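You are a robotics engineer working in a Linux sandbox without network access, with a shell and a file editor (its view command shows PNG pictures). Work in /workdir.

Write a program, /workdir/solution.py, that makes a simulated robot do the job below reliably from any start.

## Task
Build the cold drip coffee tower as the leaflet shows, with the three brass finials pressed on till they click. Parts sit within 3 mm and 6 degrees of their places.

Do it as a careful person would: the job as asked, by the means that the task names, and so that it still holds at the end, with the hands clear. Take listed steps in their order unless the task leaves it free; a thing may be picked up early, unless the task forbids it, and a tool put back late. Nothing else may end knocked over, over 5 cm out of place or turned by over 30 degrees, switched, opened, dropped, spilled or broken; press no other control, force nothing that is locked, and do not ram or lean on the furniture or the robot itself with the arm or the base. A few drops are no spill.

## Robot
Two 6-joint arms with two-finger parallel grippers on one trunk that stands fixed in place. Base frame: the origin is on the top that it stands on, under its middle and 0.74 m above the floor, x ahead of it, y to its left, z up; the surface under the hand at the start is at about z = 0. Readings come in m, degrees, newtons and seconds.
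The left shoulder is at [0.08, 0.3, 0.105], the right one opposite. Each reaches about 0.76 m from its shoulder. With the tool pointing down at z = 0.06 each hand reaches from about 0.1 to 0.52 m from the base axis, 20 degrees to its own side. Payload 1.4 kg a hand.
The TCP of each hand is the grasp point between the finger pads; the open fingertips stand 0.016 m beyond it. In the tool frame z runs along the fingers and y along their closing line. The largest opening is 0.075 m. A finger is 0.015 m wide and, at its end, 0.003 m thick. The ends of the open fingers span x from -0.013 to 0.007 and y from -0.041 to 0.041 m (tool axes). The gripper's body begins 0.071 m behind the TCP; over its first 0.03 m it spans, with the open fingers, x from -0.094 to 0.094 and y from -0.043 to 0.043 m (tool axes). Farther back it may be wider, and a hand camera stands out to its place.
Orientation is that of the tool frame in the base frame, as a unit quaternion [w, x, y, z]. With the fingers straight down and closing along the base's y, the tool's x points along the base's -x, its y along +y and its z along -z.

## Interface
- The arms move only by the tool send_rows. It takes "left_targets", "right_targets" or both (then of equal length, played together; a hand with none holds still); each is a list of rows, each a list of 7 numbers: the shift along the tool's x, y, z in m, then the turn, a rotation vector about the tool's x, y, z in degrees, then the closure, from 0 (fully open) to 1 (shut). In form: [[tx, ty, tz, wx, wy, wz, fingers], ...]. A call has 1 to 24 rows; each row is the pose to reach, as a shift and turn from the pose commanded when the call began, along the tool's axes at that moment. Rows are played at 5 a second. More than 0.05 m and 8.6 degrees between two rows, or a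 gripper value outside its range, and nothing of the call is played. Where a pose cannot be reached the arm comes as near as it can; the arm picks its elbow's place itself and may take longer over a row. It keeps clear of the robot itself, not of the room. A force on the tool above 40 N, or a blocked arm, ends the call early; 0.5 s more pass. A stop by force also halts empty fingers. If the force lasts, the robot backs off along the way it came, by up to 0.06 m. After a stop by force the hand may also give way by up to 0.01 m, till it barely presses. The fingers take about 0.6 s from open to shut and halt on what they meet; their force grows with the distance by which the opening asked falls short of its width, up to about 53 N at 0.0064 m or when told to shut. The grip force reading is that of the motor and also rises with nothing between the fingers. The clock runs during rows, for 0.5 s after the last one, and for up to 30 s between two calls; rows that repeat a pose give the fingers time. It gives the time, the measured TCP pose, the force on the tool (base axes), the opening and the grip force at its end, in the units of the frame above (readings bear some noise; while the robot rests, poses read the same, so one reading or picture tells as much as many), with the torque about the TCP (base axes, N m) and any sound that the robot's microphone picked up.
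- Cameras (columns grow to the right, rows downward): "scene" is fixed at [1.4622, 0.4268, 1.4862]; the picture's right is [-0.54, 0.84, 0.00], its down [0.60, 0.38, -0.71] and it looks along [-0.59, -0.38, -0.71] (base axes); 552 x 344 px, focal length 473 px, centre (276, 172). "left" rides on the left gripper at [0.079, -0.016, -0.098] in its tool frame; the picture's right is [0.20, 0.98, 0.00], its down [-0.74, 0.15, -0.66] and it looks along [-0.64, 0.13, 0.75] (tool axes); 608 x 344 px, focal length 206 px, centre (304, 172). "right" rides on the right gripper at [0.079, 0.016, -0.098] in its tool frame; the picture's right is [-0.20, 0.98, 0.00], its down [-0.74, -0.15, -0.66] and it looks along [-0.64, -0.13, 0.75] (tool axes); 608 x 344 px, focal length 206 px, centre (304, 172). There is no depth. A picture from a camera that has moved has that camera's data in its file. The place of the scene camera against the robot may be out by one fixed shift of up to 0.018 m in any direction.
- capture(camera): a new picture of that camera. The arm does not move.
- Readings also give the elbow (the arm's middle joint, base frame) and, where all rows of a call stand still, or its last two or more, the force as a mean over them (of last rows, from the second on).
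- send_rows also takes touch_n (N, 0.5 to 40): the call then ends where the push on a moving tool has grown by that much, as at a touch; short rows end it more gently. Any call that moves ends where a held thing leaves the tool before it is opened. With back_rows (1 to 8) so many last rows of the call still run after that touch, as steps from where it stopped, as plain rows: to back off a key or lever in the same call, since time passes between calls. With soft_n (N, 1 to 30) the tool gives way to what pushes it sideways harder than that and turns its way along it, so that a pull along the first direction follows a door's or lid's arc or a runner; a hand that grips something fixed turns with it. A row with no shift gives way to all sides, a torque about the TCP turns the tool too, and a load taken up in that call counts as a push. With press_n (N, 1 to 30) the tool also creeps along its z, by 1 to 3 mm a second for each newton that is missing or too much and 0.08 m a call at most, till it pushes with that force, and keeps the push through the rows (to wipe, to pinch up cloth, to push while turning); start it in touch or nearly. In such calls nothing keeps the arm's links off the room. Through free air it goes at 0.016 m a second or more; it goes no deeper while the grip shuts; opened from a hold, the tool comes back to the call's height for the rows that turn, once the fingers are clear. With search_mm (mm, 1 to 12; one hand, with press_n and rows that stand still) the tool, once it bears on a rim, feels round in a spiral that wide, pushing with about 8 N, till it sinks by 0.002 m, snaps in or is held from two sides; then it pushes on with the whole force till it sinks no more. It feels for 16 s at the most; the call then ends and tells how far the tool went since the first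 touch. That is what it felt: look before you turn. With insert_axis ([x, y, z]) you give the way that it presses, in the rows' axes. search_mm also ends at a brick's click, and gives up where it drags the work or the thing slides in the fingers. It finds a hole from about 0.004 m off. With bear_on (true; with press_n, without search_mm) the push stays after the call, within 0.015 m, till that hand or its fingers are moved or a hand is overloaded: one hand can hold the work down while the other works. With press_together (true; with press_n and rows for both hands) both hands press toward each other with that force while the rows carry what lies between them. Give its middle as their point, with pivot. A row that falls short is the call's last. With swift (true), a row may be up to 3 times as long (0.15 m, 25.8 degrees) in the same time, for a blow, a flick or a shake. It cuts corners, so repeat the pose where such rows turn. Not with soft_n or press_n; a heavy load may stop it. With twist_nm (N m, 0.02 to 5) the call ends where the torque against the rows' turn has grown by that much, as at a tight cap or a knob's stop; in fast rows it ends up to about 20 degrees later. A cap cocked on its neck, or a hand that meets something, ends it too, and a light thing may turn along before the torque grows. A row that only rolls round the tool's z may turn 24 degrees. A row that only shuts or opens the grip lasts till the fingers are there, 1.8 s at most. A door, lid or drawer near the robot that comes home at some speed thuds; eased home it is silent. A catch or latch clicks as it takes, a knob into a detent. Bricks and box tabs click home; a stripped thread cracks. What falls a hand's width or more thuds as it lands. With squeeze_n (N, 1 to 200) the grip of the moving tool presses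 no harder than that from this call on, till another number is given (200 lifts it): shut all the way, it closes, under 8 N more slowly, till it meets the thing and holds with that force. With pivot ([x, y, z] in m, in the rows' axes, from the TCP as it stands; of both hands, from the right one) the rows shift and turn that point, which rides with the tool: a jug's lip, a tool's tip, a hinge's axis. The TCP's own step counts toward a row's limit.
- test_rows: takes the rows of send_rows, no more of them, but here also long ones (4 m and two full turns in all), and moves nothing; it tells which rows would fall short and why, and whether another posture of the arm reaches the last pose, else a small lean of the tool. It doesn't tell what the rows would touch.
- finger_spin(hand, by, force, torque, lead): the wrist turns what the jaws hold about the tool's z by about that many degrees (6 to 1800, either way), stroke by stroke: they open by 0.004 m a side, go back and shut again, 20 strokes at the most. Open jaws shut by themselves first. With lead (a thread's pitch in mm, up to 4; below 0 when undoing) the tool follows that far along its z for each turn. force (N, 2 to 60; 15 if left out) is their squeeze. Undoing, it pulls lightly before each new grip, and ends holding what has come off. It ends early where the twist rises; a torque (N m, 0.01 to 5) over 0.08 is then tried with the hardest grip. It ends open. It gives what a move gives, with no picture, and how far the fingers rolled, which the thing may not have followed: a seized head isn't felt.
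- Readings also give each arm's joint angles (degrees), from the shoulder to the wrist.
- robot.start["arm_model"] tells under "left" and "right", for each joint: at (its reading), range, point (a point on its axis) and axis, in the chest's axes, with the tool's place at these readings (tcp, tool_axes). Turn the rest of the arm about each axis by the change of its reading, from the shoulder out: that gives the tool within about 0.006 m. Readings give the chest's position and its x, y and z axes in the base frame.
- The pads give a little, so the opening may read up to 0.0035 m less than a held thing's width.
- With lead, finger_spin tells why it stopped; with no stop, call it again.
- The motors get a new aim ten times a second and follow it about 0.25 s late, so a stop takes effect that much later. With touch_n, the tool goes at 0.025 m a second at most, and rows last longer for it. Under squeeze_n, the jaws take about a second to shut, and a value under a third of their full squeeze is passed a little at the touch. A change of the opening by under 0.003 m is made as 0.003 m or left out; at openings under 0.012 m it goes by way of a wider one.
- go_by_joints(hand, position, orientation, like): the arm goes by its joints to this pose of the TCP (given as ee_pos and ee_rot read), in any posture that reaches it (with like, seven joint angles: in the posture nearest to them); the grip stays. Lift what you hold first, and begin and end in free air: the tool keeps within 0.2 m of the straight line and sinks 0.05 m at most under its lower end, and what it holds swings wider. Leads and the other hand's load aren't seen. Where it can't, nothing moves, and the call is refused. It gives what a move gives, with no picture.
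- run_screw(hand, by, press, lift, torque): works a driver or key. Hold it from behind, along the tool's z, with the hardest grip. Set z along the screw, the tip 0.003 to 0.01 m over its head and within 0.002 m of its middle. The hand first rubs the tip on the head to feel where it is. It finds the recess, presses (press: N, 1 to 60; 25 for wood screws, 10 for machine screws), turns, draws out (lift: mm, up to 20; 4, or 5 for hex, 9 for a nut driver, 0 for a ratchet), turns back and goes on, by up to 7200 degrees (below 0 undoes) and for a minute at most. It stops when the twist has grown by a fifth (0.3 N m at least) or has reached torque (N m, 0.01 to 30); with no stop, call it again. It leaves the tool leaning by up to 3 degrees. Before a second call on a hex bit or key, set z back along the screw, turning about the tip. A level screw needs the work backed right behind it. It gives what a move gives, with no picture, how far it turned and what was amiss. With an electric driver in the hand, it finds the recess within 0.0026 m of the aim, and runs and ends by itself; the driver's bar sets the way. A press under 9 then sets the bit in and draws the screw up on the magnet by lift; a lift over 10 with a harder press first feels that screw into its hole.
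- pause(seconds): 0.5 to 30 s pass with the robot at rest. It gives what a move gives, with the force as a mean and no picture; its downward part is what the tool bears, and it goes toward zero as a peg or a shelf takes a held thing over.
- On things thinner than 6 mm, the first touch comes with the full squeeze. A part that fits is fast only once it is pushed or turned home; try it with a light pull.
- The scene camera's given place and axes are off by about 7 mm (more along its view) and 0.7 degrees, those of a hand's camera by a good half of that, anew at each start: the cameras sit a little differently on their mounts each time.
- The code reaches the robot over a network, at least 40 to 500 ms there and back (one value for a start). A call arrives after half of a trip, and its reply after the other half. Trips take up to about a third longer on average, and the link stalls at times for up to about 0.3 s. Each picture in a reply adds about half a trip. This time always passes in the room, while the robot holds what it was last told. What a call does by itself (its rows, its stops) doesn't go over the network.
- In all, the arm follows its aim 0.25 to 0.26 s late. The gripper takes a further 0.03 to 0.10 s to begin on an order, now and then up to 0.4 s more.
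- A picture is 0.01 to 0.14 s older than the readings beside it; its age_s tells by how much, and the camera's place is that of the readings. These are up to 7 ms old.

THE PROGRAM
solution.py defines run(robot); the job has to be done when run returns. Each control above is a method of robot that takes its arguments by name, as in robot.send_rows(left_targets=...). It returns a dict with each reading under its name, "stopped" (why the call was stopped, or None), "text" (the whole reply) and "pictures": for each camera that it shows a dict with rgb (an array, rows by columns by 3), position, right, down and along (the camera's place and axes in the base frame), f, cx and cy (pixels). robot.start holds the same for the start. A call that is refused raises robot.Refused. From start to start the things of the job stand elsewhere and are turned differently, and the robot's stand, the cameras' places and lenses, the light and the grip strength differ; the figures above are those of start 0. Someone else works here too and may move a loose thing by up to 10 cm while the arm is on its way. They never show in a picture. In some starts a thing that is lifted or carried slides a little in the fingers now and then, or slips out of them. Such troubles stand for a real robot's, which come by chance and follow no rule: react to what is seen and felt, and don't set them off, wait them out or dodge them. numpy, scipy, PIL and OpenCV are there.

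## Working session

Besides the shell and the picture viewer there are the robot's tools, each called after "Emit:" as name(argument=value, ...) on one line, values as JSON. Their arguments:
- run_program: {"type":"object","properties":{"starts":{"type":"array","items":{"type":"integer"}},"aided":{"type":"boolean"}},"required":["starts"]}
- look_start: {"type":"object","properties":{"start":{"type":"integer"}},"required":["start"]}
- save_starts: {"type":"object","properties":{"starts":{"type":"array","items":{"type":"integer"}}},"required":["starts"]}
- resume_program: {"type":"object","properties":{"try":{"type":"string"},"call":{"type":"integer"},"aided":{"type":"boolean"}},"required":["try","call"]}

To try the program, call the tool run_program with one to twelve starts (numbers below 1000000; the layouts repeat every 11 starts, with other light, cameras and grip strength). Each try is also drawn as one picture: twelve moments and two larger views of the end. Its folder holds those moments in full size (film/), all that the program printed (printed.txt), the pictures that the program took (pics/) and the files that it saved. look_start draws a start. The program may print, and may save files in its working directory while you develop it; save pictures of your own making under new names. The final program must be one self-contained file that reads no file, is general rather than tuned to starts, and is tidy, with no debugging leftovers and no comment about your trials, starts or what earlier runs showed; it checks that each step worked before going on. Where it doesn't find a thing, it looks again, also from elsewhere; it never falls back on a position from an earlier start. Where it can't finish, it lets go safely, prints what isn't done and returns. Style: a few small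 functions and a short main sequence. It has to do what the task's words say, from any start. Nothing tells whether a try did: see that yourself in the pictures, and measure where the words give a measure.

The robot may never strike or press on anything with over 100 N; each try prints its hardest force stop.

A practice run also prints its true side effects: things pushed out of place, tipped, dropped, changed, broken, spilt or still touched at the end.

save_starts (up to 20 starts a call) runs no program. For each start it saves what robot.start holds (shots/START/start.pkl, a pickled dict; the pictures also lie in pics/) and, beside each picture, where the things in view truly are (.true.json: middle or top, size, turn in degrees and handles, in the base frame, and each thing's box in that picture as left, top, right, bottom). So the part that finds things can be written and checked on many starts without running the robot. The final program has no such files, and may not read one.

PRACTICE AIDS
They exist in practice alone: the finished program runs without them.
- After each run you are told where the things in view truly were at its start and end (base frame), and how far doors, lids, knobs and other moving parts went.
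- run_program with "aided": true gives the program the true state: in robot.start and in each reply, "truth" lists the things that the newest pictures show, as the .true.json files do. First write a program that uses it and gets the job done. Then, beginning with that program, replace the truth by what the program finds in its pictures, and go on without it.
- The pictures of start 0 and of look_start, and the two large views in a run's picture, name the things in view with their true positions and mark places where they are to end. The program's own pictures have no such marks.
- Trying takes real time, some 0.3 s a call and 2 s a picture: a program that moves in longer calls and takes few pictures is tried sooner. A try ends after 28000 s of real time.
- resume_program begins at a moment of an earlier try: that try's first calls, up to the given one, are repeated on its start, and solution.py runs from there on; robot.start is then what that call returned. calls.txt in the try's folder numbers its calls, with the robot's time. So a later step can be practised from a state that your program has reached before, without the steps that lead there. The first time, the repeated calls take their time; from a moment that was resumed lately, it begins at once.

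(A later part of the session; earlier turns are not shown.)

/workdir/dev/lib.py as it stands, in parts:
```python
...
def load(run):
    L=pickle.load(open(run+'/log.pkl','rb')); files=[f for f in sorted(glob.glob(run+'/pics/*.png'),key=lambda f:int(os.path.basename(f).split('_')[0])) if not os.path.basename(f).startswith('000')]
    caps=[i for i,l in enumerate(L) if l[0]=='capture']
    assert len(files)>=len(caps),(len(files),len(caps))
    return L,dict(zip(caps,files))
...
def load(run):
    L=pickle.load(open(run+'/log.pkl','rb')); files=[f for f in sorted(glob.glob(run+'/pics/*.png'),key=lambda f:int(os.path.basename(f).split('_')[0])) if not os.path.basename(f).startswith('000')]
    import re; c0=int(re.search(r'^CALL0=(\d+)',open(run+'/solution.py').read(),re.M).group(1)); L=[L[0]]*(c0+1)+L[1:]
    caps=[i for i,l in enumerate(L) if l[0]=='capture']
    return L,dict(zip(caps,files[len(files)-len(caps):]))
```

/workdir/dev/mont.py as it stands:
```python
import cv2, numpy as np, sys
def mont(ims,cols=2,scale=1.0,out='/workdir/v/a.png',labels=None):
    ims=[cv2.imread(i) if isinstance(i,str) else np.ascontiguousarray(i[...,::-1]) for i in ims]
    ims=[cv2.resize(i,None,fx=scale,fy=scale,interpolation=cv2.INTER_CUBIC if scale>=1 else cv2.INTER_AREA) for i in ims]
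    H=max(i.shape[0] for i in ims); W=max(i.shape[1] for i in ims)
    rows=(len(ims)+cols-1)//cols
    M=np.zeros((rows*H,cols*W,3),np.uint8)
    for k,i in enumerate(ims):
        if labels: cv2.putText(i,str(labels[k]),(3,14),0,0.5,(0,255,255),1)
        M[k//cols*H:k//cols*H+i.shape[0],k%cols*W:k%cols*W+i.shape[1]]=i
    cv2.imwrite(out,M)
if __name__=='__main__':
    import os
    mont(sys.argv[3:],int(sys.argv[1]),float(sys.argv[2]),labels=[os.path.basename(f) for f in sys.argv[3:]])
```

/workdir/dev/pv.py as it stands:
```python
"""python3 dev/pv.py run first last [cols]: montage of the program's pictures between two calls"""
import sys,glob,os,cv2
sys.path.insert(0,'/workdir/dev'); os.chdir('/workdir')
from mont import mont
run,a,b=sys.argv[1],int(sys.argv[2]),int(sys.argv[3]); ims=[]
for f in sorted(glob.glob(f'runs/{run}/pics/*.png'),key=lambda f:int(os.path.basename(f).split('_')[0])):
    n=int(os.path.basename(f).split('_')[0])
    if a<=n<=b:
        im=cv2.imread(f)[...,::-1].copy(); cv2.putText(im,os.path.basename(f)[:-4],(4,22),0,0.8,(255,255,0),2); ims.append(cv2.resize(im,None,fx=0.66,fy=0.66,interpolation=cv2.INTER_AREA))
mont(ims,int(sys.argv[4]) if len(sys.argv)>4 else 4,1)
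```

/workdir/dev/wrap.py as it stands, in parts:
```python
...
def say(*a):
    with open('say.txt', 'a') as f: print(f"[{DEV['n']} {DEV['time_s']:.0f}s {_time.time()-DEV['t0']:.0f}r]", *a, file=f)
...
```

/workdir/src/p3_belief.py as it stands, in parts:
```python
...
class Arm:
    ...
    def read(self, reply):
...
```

View /workdir/v/a.png

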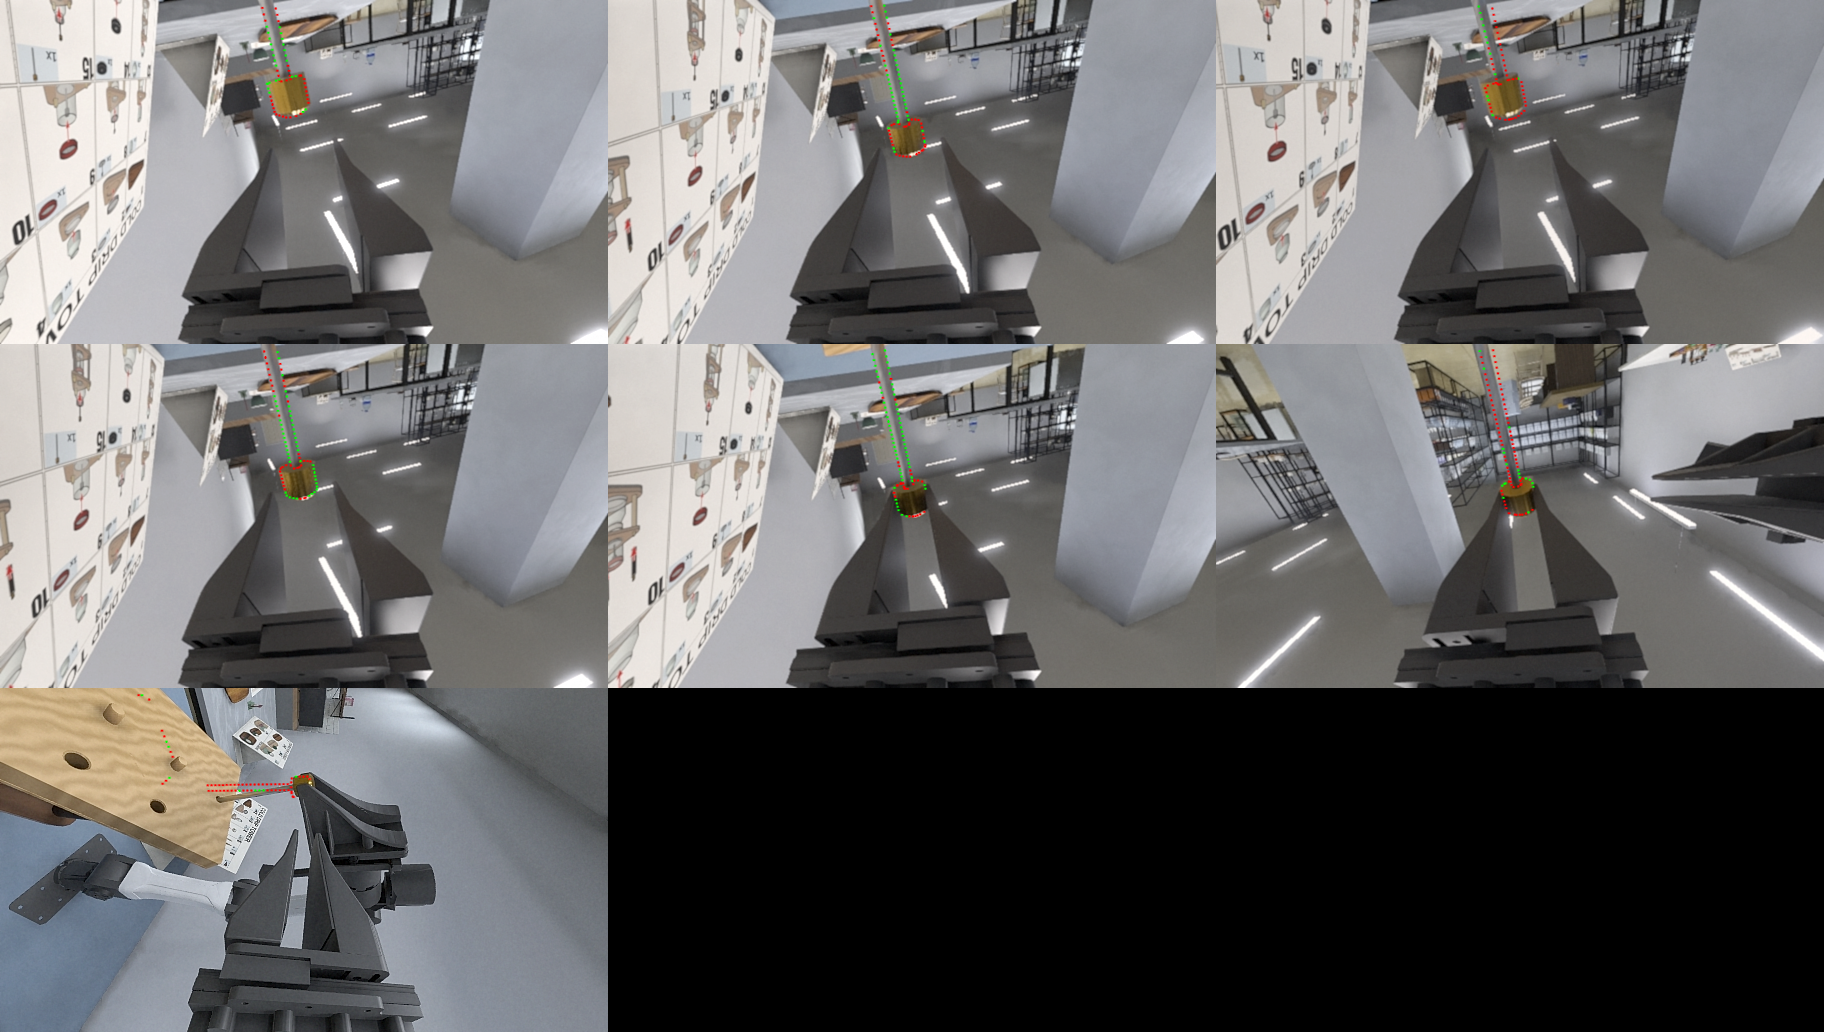

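```bash
cd /workdir; export OMP_NUM_THREADS=1; cat > dev/lifts.py <<'EOF'
exec(open('/workdir/dev/lib.py').read())
import re
D=collections.defaultdict(list)
for pat in sys.argv[1:]:
  for run in sorted(glob.glob(f'runs/{pat}*')):
    if not os.path.exists(run+'/log.pkl'): continue
    L=pickle.load(open(run+'/log.pkl','rb')); kind=None
    for l in open(run+'/say.txt'):
        m=re.match(r'\[\d+ \d+s \d+r\] choose (.*?) \[.*\] (\d+)$',l)
        if m: kind,ln=m.group(1),int(m.group(2))
        m=re.match(r'\[(\d+) \d+s \d+r\] lifted',l)
        if m:
            c=int(m.group(1)); a,b=L[c-2][2],L[c-1][2]
            if 'right_ee_pos' not in a or L[c-1][0]!='send_rows': continue
            q=a['right_ee_rot']; R=Rotation.from_quat([*q[1:],q[0]]); want=R.apply(L[c-1][1]['right_targets'][-1][:3]); got=np.array(b['right_ee_pos'])-a['right_ee_pos']
            D[kind].append(((want[2]-got[2])*1000,want[2]*1000,norm((got-want)[:2])*1000,b['right_ft_force'][2],run[5:],c,ln))
for k,v in D.items():
    v.sort(); print(k,len(v),'rise',np.median([x[1] for x in v]).round(0),'lag min/med',round(v[0][0],1),np.median([x[0] for x in v]).round(1),'top',[(round(x[0],1),x[4],x[5]) for x in v[-3:]])
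for x in D['needle']: print(np.round(x[:4],1),x[4:])
EOF
python3 dev/lifts.py 022 023 024 025 026 027 028 029 031 | sed 's/np.float64//g'
```

```text
Traceback (most recent call last):
  File "/workdir/dev/lifts.py", line 16, in <module>
    D[kind].append(((want[2]-got[2])*1000,want[2]*1000,norm((got-want)[:2])*1000,b['right_ft_force'][2],run[5:],c,ln))
                                                                                                                  ^^
NameError: name 'ln' is not defined. Did you mean: 'l'?
```

```bash
cd /workdir; export OMP_NUM_THREADS=1; sed -i 's/kind=None$/kind=ln=None/' dev/lifts.py; python3 dev/lifts.py 023 024 025 026 027 028 029 031 | sed 's/np.float64//g'
```

```text
drip dish 36 rise 23.0 lag min/med 3.5 6.5 top [((8.0), '031_start47', 83), ((8.3), '024_start29', 47), ((8.5), '029_start46', 35)]
carafe 35 rise 23.0 lag min/med 3.1 5.5 top [((7.4), '025_start33', 73), ((7.6), '028_start34', 82), ((8.0), '029_start44', 74)]
funnel 36 rise 22.0 lag min/med 1.1 2.8 top [((4.6), '025_start33', 112), ((5.1), '025_start28', 88), ((5.7), '024_start28', 136)]
pale post 102 rise 36.0 lag min/med -2.9 0.5 top [((4.0), '029_start38', 270), ((4.2), '029_start42', 251), ((5.5), '029_start38', 330)]
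shelf 62 rise 23.0 lag min/med 3.3 8.1 top [((11.4), '025_start29', 510), ((12.0), '024_start23', 294), ((12.8), '025_start23', 263)]
coffee cylinder 31 rise 24.0 lag min/med -0.1 8.8 top [((10.7), '029_start45', 307), ((11.7), '028_start34', 292), ((11.8), '024_start26', 281)]
filter 31 rise 24.0 lag min/med 2.3 5.5 top [((7.1), '025_start33', 371), ((7.1), '028_start36', 318), ((7.2), '024_start26', 306)]
spreader 30 rise 23.0 lag min/med 1.7 3.9 top [((5.4), '029_start44', 327), ((5.9), '028_start39', 338), ((5.9), '025_start29', 375)]
dark post 83 rise 22.0 lag min/med -3.2 3.7 top [((7.0), '024_start25', 434), ((7.1), '031_start52', 521), ((7.8), '031_start52', 550)]
finial 82 rise 23.0 lag min/med 0.1 6.6 top [((9.9), '024_start25', 498), ((9.9), '025_start29', 546), ((22.3), '024_start27', 740)]
globe 24 rise 24.0 lag min/med 6.7 20.3 top [((22.5), '024_start26', 643), ((22.7), '028_start34', 666), ((22.9), '024_start23', 703)]
lid 25 rise 24.0 lag min/med 1.9 6.7 top [((8.9), '025_start33', 832), ((9.0), '024_start26', 684), ((9.6), '025_start28', 645)]
needle 24 rise 40.0 lag min/med 4.2 8.1 top [((9.8), '028_start35', 721), ((10.6), '031_start47', 786), ((23.9), '031_start50', 725)]
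[ 4.2 20.   0.3 -0.6] ('025_start33', 1147, 86)
[ 5.2 40.1  2.4 -1.8] ('025_start25', 762, 2)
[ 5.4 40.3  1.2 -1.7] ('024_start30', 715, 1)
[ 5.9 40.2  1.2 -2.6] ('024_start25', 762, 2)
[ 5.9 38.1  1.8 -2.4] ('024_start28', 745, 2)
[ 7.1 40.   2.8 -2.1] ('028_start36', 783, 2)
[ 7.1 44.2  2.7 -2.1] ('025_start23', 745, 2)
[ 7.3 39.7  1.9 -3.6] ('025_start29', 759, 1)
[ 7.7 40.2  2.  -0.9] ('024_start26', 729, 0)
[ 7.7 35.   1.7 -1.1] ('024_start13', 747, 1)
[ 7.8 44.   0.9 -3.1] ('028_start34', 735, 2)
[ 8.  36.7  1.2 -2. ] ('025_start27', 740, 2)
[ 8.3 44.2  1.3 -2.1] ('028_start39', 714, 1)
[ 8.3 43.3  2.6 -0.4] ('025_start33', 887, 2)
[ 8.5 43.9  1.5 -3.8] ('028_start41', 715, 2)
[ 8.5 40.5  0.6 -1.6] ('025_start32', 728, 2)
[ 8.6 43.9  3.  -1.2] ('031_start52', 840, 2)
[ 8.9 44.3  1.9 -2. ] ('024_start29', 985, 2)
[ 9.  43.7  1.4 -0.1] ('028_start27', 728, 2)
[ 9.3 39.8  0.6 -3.5] ('025_start28', 673, 2)
[ 9.7 42.3  2.7 -0.9] ('028_start31', 738, 2)
[ 9.8 45.4  1.  -1.1] ('028_start35', 721, 1)
[10.6 43.8  2.3 -1.1] ('031_start47', 786, 2)
[23.9 40.1  7.8 -3.6] ('031_start50', 725, 2)
```

```bash
cd /workdir; sed -n '/STEP coffee/,/STEP spreader/p' runs/031_start52/say.txt | cut -c1-230 | grep -v " near\| down"; echo; sed -n '/STEP carafe/,/lifted/p' runs/031_start47/say.txt | cut -c1-230;  grep -B6 -A3 "^\[740 " runs/024_start27/say.txt | cut -c1-200
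```

```text
[267 493s 287r] STEP coffee cylinder
[269 501s 289r] choose coffee cylinder [35.      1.1905  1.199 ] [ 0.4346 -0.0371  0.    ] 0
[272 506s 291r] pick [0.74 0.74] [-1.8 -1.2 45.3  2.6 -1.1  7.7]
[274 509s 292r] pick [0.66 0.66] [-1.  -2.  17.3 -0.3 -1.3 10.9]
[279 516s 294r] closed 0.0542 [ 2.   1.9 -0.2  3.8 -0.6 -5. ]
[281 518s 296r] lifted 0.0542 0.62 [-0.2  0.1  0.7 -6.3  5.9 -0.3]
[282 521s 297r] STOPPED stopped in row 5 (right hand): the held thing left the tool; the commanded pose is now the measured one
[282 521s 297r] TROUBLE coffee cylinder the part has slipped out of the fingers 
[294 543s 312r] find coff:0.76@0.435,-0.040,0.000 L0 coff:0.71@0.436,-0.040,-0.005 L1* coff:0.67@0.435,-0.042,0.000 L0 coff:0.62@0.437,-0.042,-0.007 L1* coff:0.50@0.370,0.146,-0.003 L15* coff:0.39@0.417,-0.034,-0.003 L7* coff:0.37
[295 551s 314r] choose coffee cylinder [35.      1.1903  1.1997] [ 0.4341 -0.0419  0.    ] 0
[298 558s 316r] pick [0.7 0.7] [ 1.4 -1.1 43.4 -3.5 -2.1 -2.8]
[300 560s 317r] pick [0.57 0.57] [-0.8 -0.3 18.2  4.2 -2.1  8.9]
[302 564s 319r] closed 0.0537 [-0.7  0.2 -0.8  2.   0.9 -2.7]
[304 566s 320r] lifted 0.0537 0.62 [  0.1  -0.1   0.6  13.1   4.6 -12.3]
[308 576s 328r] hover [0.6  0.7  0.78 0.72] [-0.  -2.4 44.6] 0.8 sd [0.3 0.3 0.2] lag [ 0.1 -0.3 -0.  -0.6 -0.4 -0.1]
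[328 600s 345r] after [0.41 0.73 0.54 0.69] [-0.7  0.2  0.5] 0.6 sd [0.2 0.3 0.2] lag [-0.   0.1 -0.3  0.4 -0.2  0. ]
[328 600s 345r] STEP filter
[329 606s 347r] choose filter [36.      0.7354  1.0968] [ 0.0294 -0.6287  0.    ] 0
[333 618s 351r] pick [0.3 0.3] [ 0.2 -0.4 32.  -5.5  5.5  1.8]
[333 618s 351r] TROUBLE filter the filter is not where it was 
[343 635s 361r] find filt:0.45@0.020,-0.459,0.024 L93* filt:0.44@0.055,-0.665,0.013 L81* filt:0.41@0.067,-0.538,0.025 L108 filt:0.41@0.025,-0.630,0.000 L0 filt:0.39@0.032,-0.455,0.025 L108 filt:0.35@0.027,-0.628,-0.001 L5* filt:0.
[369 697s 410r] find filt:0.55@0.027,-0.627,0.000 L0 filt:0.50@0.051,-0.647,0.004 L74* filt:0.38@0.487,-0.376,0.043 L125* filt:0.35@0.067,-0.649,0.025 L108 filt:0.34@0.185,-0.576,0.047 L108 filt:0.34@0.027,-0.624,0.004 L2* filt:0.
[369 697s 410r] TROUBLE filter the filter is not to be found 
[380 749s 428r] find filt:0.52@0.025,-0.626,0.000 L0 filt:0.41@0.059,-0.541,0.012 L93* filt:0.38@0.066,-0.542,0.025 L108 filt:0.33@0.233,-0.562,0.047 L108 filt:0.33@0.036,-0.618,0.000 L0 filt:0.31@0.036,-0.837,0.015 L90* filt:0.27
[411 843s 484r] find filt:0.82@0.318,0.008,0.000 L0 filt:0.74@0.318,0.008,0.002 L0* filt:0.47@0.052,-0.655,0.008 L87* filt:0.42@0.334,-0.247,0.185 L108 filt:0.41@0.025,-0.626,0.000 L0 filt:0.34@0.288,-0.200,0.018 L5* filt:0.33@0.3
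[412 876s 490r] choose filter [40.      1.1894  1.1995] [0.3173 0.008  0.    ] 0
[415 883s 492r] pick [0.88 0.88] [ 0.1 -5.1 38.3  6.4 -4.7 -0.6]
[418 886s 493r] pick [0.92 0.92] [-0.9  1.3 10.7 -3.2 -1.7  3.1]
[420 889s 494r] closed 0.0112 [ 0.3 -0.8 -1.8 -4.3 -1.8  0.7]
[422 891s 495r] lifted 0.0112 0.82 [-0.1 -0.8  1.3 -2.1  4.4  0.6]
[426 902s 501r] hover [0.88 0.91 0.65 0.85] [-1.8  1.5 94.4] 0.5 sd [0.3 0.2 0.3] lag [ 0.1 -0.2 -0.2  0.2 -0.   0. ]
[434 910s 506r] slide? [0.47 0.41 0.52 0.41 0.35 0.16 0.08 0.17] -0.2
[437 914s 509r] slide? [0.46 0.52 0.47 0.54 0.38 0.36 0.14 0.24] -0.1
[440 919s 512r] slide? [0.49 0.49 0.52 0.5  0.31 0.18 0.09 0.12] -0.1
[447 929s 520r] after [0.81 0.91 0.53 0.76] [-1.2 -0.5 -0.8] 0.7 sd [0.3 0.2 0.2] lag [-0.6  0.3 -0.4  0.3 -0.5 -0.1]
[447 929s 520r] STEP spreader

[107 254s 143r] STEP carafe
[108 260s 145r] choose carafe [20.      1.1932  1.1913] [ 0.2963 -0.0908  0.    ] 0
[111 266s 146r] pick [0.14 0.14] [ 1.6 -2.6 29.5 -1.3 -5.9 -0.9]
[111 266s 146r] TROUBLE carafe the carafe is not where it was 
[123 288s 160r] find cara:0.84@0.381,-0.075,0.000 L0 cara:0.71@0.382,-0.076,-0.002 L1* cara:0.65@0.372,-0.078,-0.003 L1* cara:0.62@0.370,-0.077,0.000 L0 cara:0.46@0.437,-0.070,0.035 L90 cara:0.43@0.431,-0.074,0.052 L110 cara:0.42@
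[124 296s 162r] choose carafe [20.      1.1947  1.1919] [ 0.3816 -0.0758  0.    ] 0
[127 301s 164r] pick [0.78 0.78] [  1.4  -4.3  28.6 -20.8  -3.1  -4.3]
[129 303s 165r] pick [0.68 0.68] [ 0.3 -0.2 10.8 -4.5 -5.2  7. ]
[131 307s 166r] closed 0.0448 [ 1.3  0.6  0.2  6.1  2.  -2.2]
[133 309s 168r] lifted 0.0448 0.68 [-1.5 -0.   0.  -4.3 -8.4  6.2]
[727 1144s 999r] find base:0.64@0.281,-0.277,0.000 L0 base:0.48@0.281,-0.279,-0.002 L10* base:0.20@0.175,-0.284,0.000 L0 base:0.06@0.175,-0.284,0.000 L0*
[729 1154s 1014r] choose finial [48.      0.7239  0.5085] [ 0.0706 -0.6978  0.0214] 1
[731 1160s 1024r] TEXT heard: thud, thud, thud, thud
[732 1160s 1024r] pick [0.47 0.51] [ 12.6  32.9  46.1  69.2 -14.5 -20.3]
[734 1163s 1026r] pick [0.52 0.05] [  4.8   2.1  15.3   7.2 -13.  -10. ]
[738 1168s 1029r] closed 0.0202 [ -6.1   5.5   9.8  24.1  42.1 -16.1]
[740 1170s 1031r] lifted 0.0202 [0.33] [0. 0. 0. 0. 0. 0.]
[746 1186s 1040r] hover [0.   0.91 0.   1.  ] [1.2 3.8 9.8] 5.1 sd [2.1 2.3 1.2] lag [-2.8 -1.  -0.9 -2.4 -4.1 -2.6]
[746 1186s 1040r] TROUBLE finial 3 the shelf is not where it was
[759 1220s 1060r] find base:0.68@0.320,-0.320,0.000 L0 base:0.60@0.320,-0.320,0.001 L0* base:0.22@0.281,-0.278,0.000 L0 base:0.21@0.292,-0.278,0.000 L0 base:0.15@0.259,-0.502,0.000 L0 base:0.11@0.292,
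```

```bash
cd /workdir; ls runs/030_start52/pics | grep png | awk -F_ '$1>760' | sed 's/.png//;s/_right/r/;s/_left/l/' | tr '\n' ' '; echo;  ls runs/030_start47/pics | grep png | awk -F_ '$1>230 && $1<640' | sed 's/.png//;s/_right/r/;s/_left/l/' | tr '\n' ' '
```

```text
762r 764r 766r 768r 773r 776r 780r 783r 786r 788r 790r 794r 798r 800r 802r 804r 807r 811r 817r 819r 821r 823r 825r 829r 833r 835r 838r 840r 842r 847r 851r 858r 862r 863l 867r 868l 870r 871l 875r 876l 878r 879l 882r 883l 889r 891r 897r 902r 903l 905r 906l 910r 911l 915r 916l 918r 919l 928r 929l 931r 932l 934r 935l 938r 939l 945r 948r 953r 957r 958l 961r 962l 964r 965l 969r 970l 973r 974l 976r 977l 979r 980l 982r 983l 985r 986l 989r 990l 
231l 234r 235l 239r 240l 244r 245l 248r 249l 252r 253l 258r 260r 264r 269r 270l 274r 275l 277r 278l 280r 281l 283r 284l 287r 289l 294r 298r 301r 303r 305r 307r 312r 316r 320r 323r 324l 327r 328l 330r 332l 334r 335l 337r 338l 341r 342l 346r 348r 353r 356r 357l 361r 362l 365r 366l 369r 370l 373r 374l 377r 378l 382r 384r 388r 393r 394l 398r 399l 402r 403l 406r 407l 409r 410l 412r 413l 415r 416l 420r 421l 427r 429r 434r 440r 441l 443r 444l 446r 447l 450r 451l 456r 458r 463r 467r 468l 471r 472l 476r 477l 479r 480l 483r 484l 490r 492r 497r 500r 501l 504r 505l 507r 508l 512r 513l 517r 519r 525r 528r 529l 533r 534l 537r 538l 541r 542l 546r 550r 552r 554r 556r 558r 564r 566r 568r 570r 572r 577r 579r 581r 583r 586r 591r 593r 595r 597r 599r 604r 606r 612r 615r 616l 620r 621l 623r 624l 626r 627l 630r 631l 636r 639r 
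```

```bash
cd /workdir; grep "find\|survey" runs/031_start52/say.txt | head -8 | cut -c1-420; python3 dev/pv.py 030_start52 762 858 6
```

```text
[0 0s 2r] find leaf:0.91@0.044,-0.706,0.000 L0 leaf:0.59@-0.209,-0.585,0.000 L0 leaf:0.27@-0.157,-0.742,0.000 L0 leaf:0.09@0.038,-0.547,0.000 L0
[24 61s 31r] find shel:0.93@0.198,-0.467,0.000 L0 shel:0.92@0.434,-0.452,0.000 L0 base:0.74@0.264,-0.266,0.000 L0 shel:0.52@0.257,-0.272,0.000 L0 base:0.40@0.434,-0.455,0.000 L0 base:0.37@0.210,-0.465,0.000 L0 shel:0.30@0.239,-0.649,0.000 L0 base:0.20@0.224,-0.219,0.000 L0
[24 61s 41r] find rack:0.85@0.279,-0.675,0.000 L0 rack:0.30@0.215,-0.658,0.000 L0
[24 61s 50r] find lid:0.89@0.155,0.081,0.000 L0 lid:0.87@0.159,0.076,0.000 L0 drip:0.82@0.427,-0.214,0.000 L0 funn:0.80@0.110,-0.162,0.000 L0 spre:0.74@0.097,-0.067,0.000 L0 spre:0.72@0.099,-0.074,0.000 L0 lid:0.66@0.109,-0.161,0.000 L0 spre:0.63@0.193,-0.272,0.000 L0
[24 61s 56r] find glob:0.75@0.377,0.145,0.000 L0 glob:0.72@0.367,0.139,0.000 L0 cara:0.72@0.273,-0.114,0.000 L0 coff:0.72@0.433,-0.039,0.000 L0 coff:0.50@0.266,-0.114,0.000 L0 cara:0.47@0.374,0.147,0.000 L0 coff:0.46@0.364,0.137,0.000 L0 glob:0.46@0.435,-0.041,0.000 L0
[24 61s 58r] survey []
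[294 543s 312r] find coff:0.76@0.435,-0.040,0.000 L0 coff:0.71@0.436,-0.040,-0.005 L1* coff:0.67@0.435,-0.042,0.000 L0 coff:0.62@0.437,-0.042,-0.007 L1* coff:0.50@0.370,0.146,-0.003 L15* coff:0.39@0.417,-0.034,-0.003 L7* coff:0.37@0.431,-0.046,0.102 L174* coff:0.36@0.436,-0.046,0.095 L180
[343 635s 361r] find filt:0.45@0.020,-0.459,0.024 L93* filt:0.44@0.055,-0.665,0.013 L81* filt:0.41@0.067,-0.538,0.025 L108 filt:0.41@0.025,-0.630,0.000 L0 filt:0.39@0.032,-0.455,0.025 L108 filt:0.35@0.027,-0.628,-0.001 L5* filt:0.33@0.064,-0.541,0.019 L104* filt:0.30@0.046,-0.536,0.002 L5*
```

View /workdir/v/a.png

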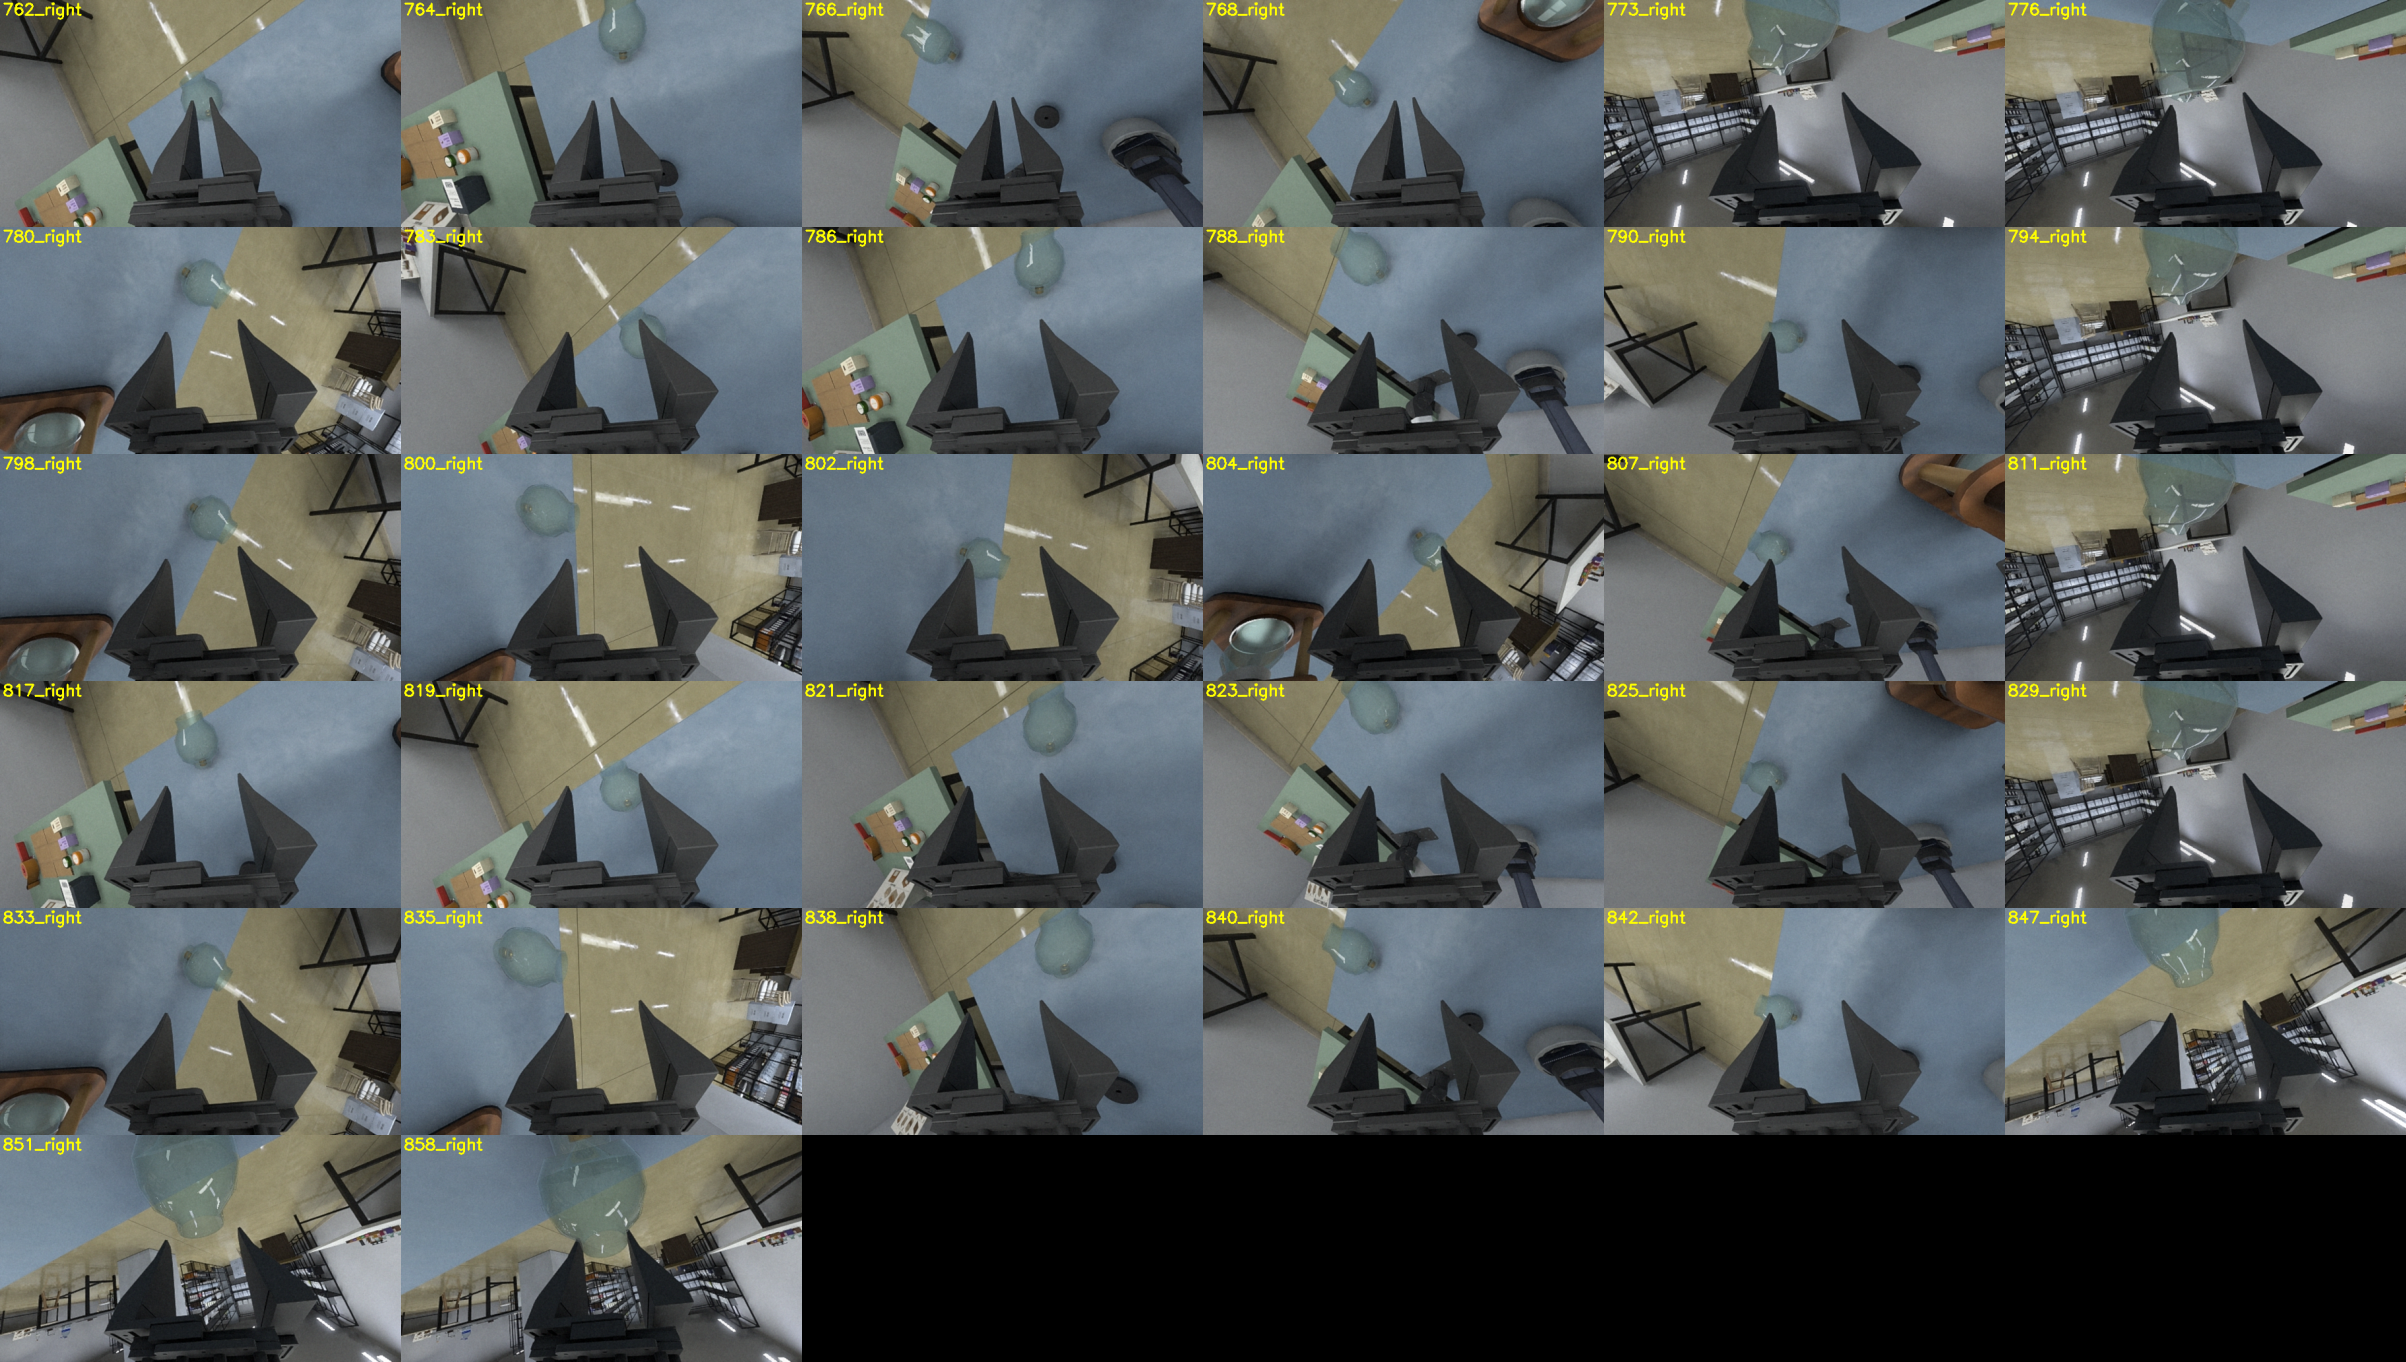

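```bash
cd /workdir; export OMP_NUM_THREADS=1 OPENBLAS_NUM_THREADS=1; cat dev/sur2.py | head -40; python3 dev/pv.py 031_start52 1 30 4
```

```text
"""replays the first sweep of runs through survey(); per kind: best score at a true spot / at a wrong spot"""
exec(open('/workdir/dev/lib.py').read())
class Second(Exception): pass
def one(run):
    global sweep,say,weigh
    L,files=load(run); sc=Scene(Still(L[0][2])); n=[0]
    ends=glob.glob(run+'/snap/step99*'); end=int(ends[0].split('_')[-1][:-4]) if ends else len(L)
    T={}
    for _,_,r in L[:end]:
        if r.get('truth'):
            for t in tlist(r):
                k,P=truth_pose(t)
                if k: T[(k,tuple(P[:2,3].round(2)))]=P
    def sweep(scene,slope):
        out=[]
        if n[0]: raise Second()
        n[0]=1; seen_left=False
        for i in range(1,end):
            name,kw,r=L[i]
            if name=='capture' and kw['camera']=='right' and seen_left: break
            if 'right_ee_pos' in r:
                for a in sc.arms.values(): a.read(r)
            if name=='capture': out.append(View(sc,sc.arms[kw['camera']],picture(L,files,i))); seen_left|=kw['camera']=='left'
        return out
    rec={}
    def say(*a): pass
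    def weigh(scene,views,thing,pose,*a):
        s=_weigh(scene,views,thing,pose,*a)
        ok=any(k==thing.kind and norm(P[:2,3]-thing.pose[:2,3])<0.02 for (k,_),P in T.items())
        rec.setdefault(thing.kind,[0,0]); rec[thing.kind][1-ok]=max(rec[thing.kind][1-ok],s); return s
    for h,a in sc.arms.items(): View(sc,a,L[0][2]["pictures"][h]).fit(a.fingers)
    t0=time.time(); note=''
    try: survey(sc)
    except Second: note='SECOND '+str([t.kind for t in sc.things if not t.parent][:4])
    bad=[t.kind for t in sc.things[:13] if t.known and t.kind not in("rack","leaflet","lid") and not any(k==t.kind and norm(P[:2,3]-t.pose[:2,3])<0.02 for (k,_),P in T.items())]
    os.makedirs('/tmp/fnd',exist_ok=True)
    if not note and not bad: pickle.dump(state_of(sc),open(f'/tmp/fnd/{int(run.split("start")[1])%11}.pkl','wb'))
    return f"{run[5:]:12s} {time.time()-t0:3.0f}s "+' '.join(f'{k[:4]} {rec[k][0]*100:.0f}/{rec[k][1]*100:.0f}' for k in sorted(rec) if k not in('rack','leaflet'))+f" rack {max(rec.get('rack',[0]))*100:.0f} {note} {'BAD '+str(bad) if bad else ''}"
_weigh=weigh
def dev_step(*a): pass
```

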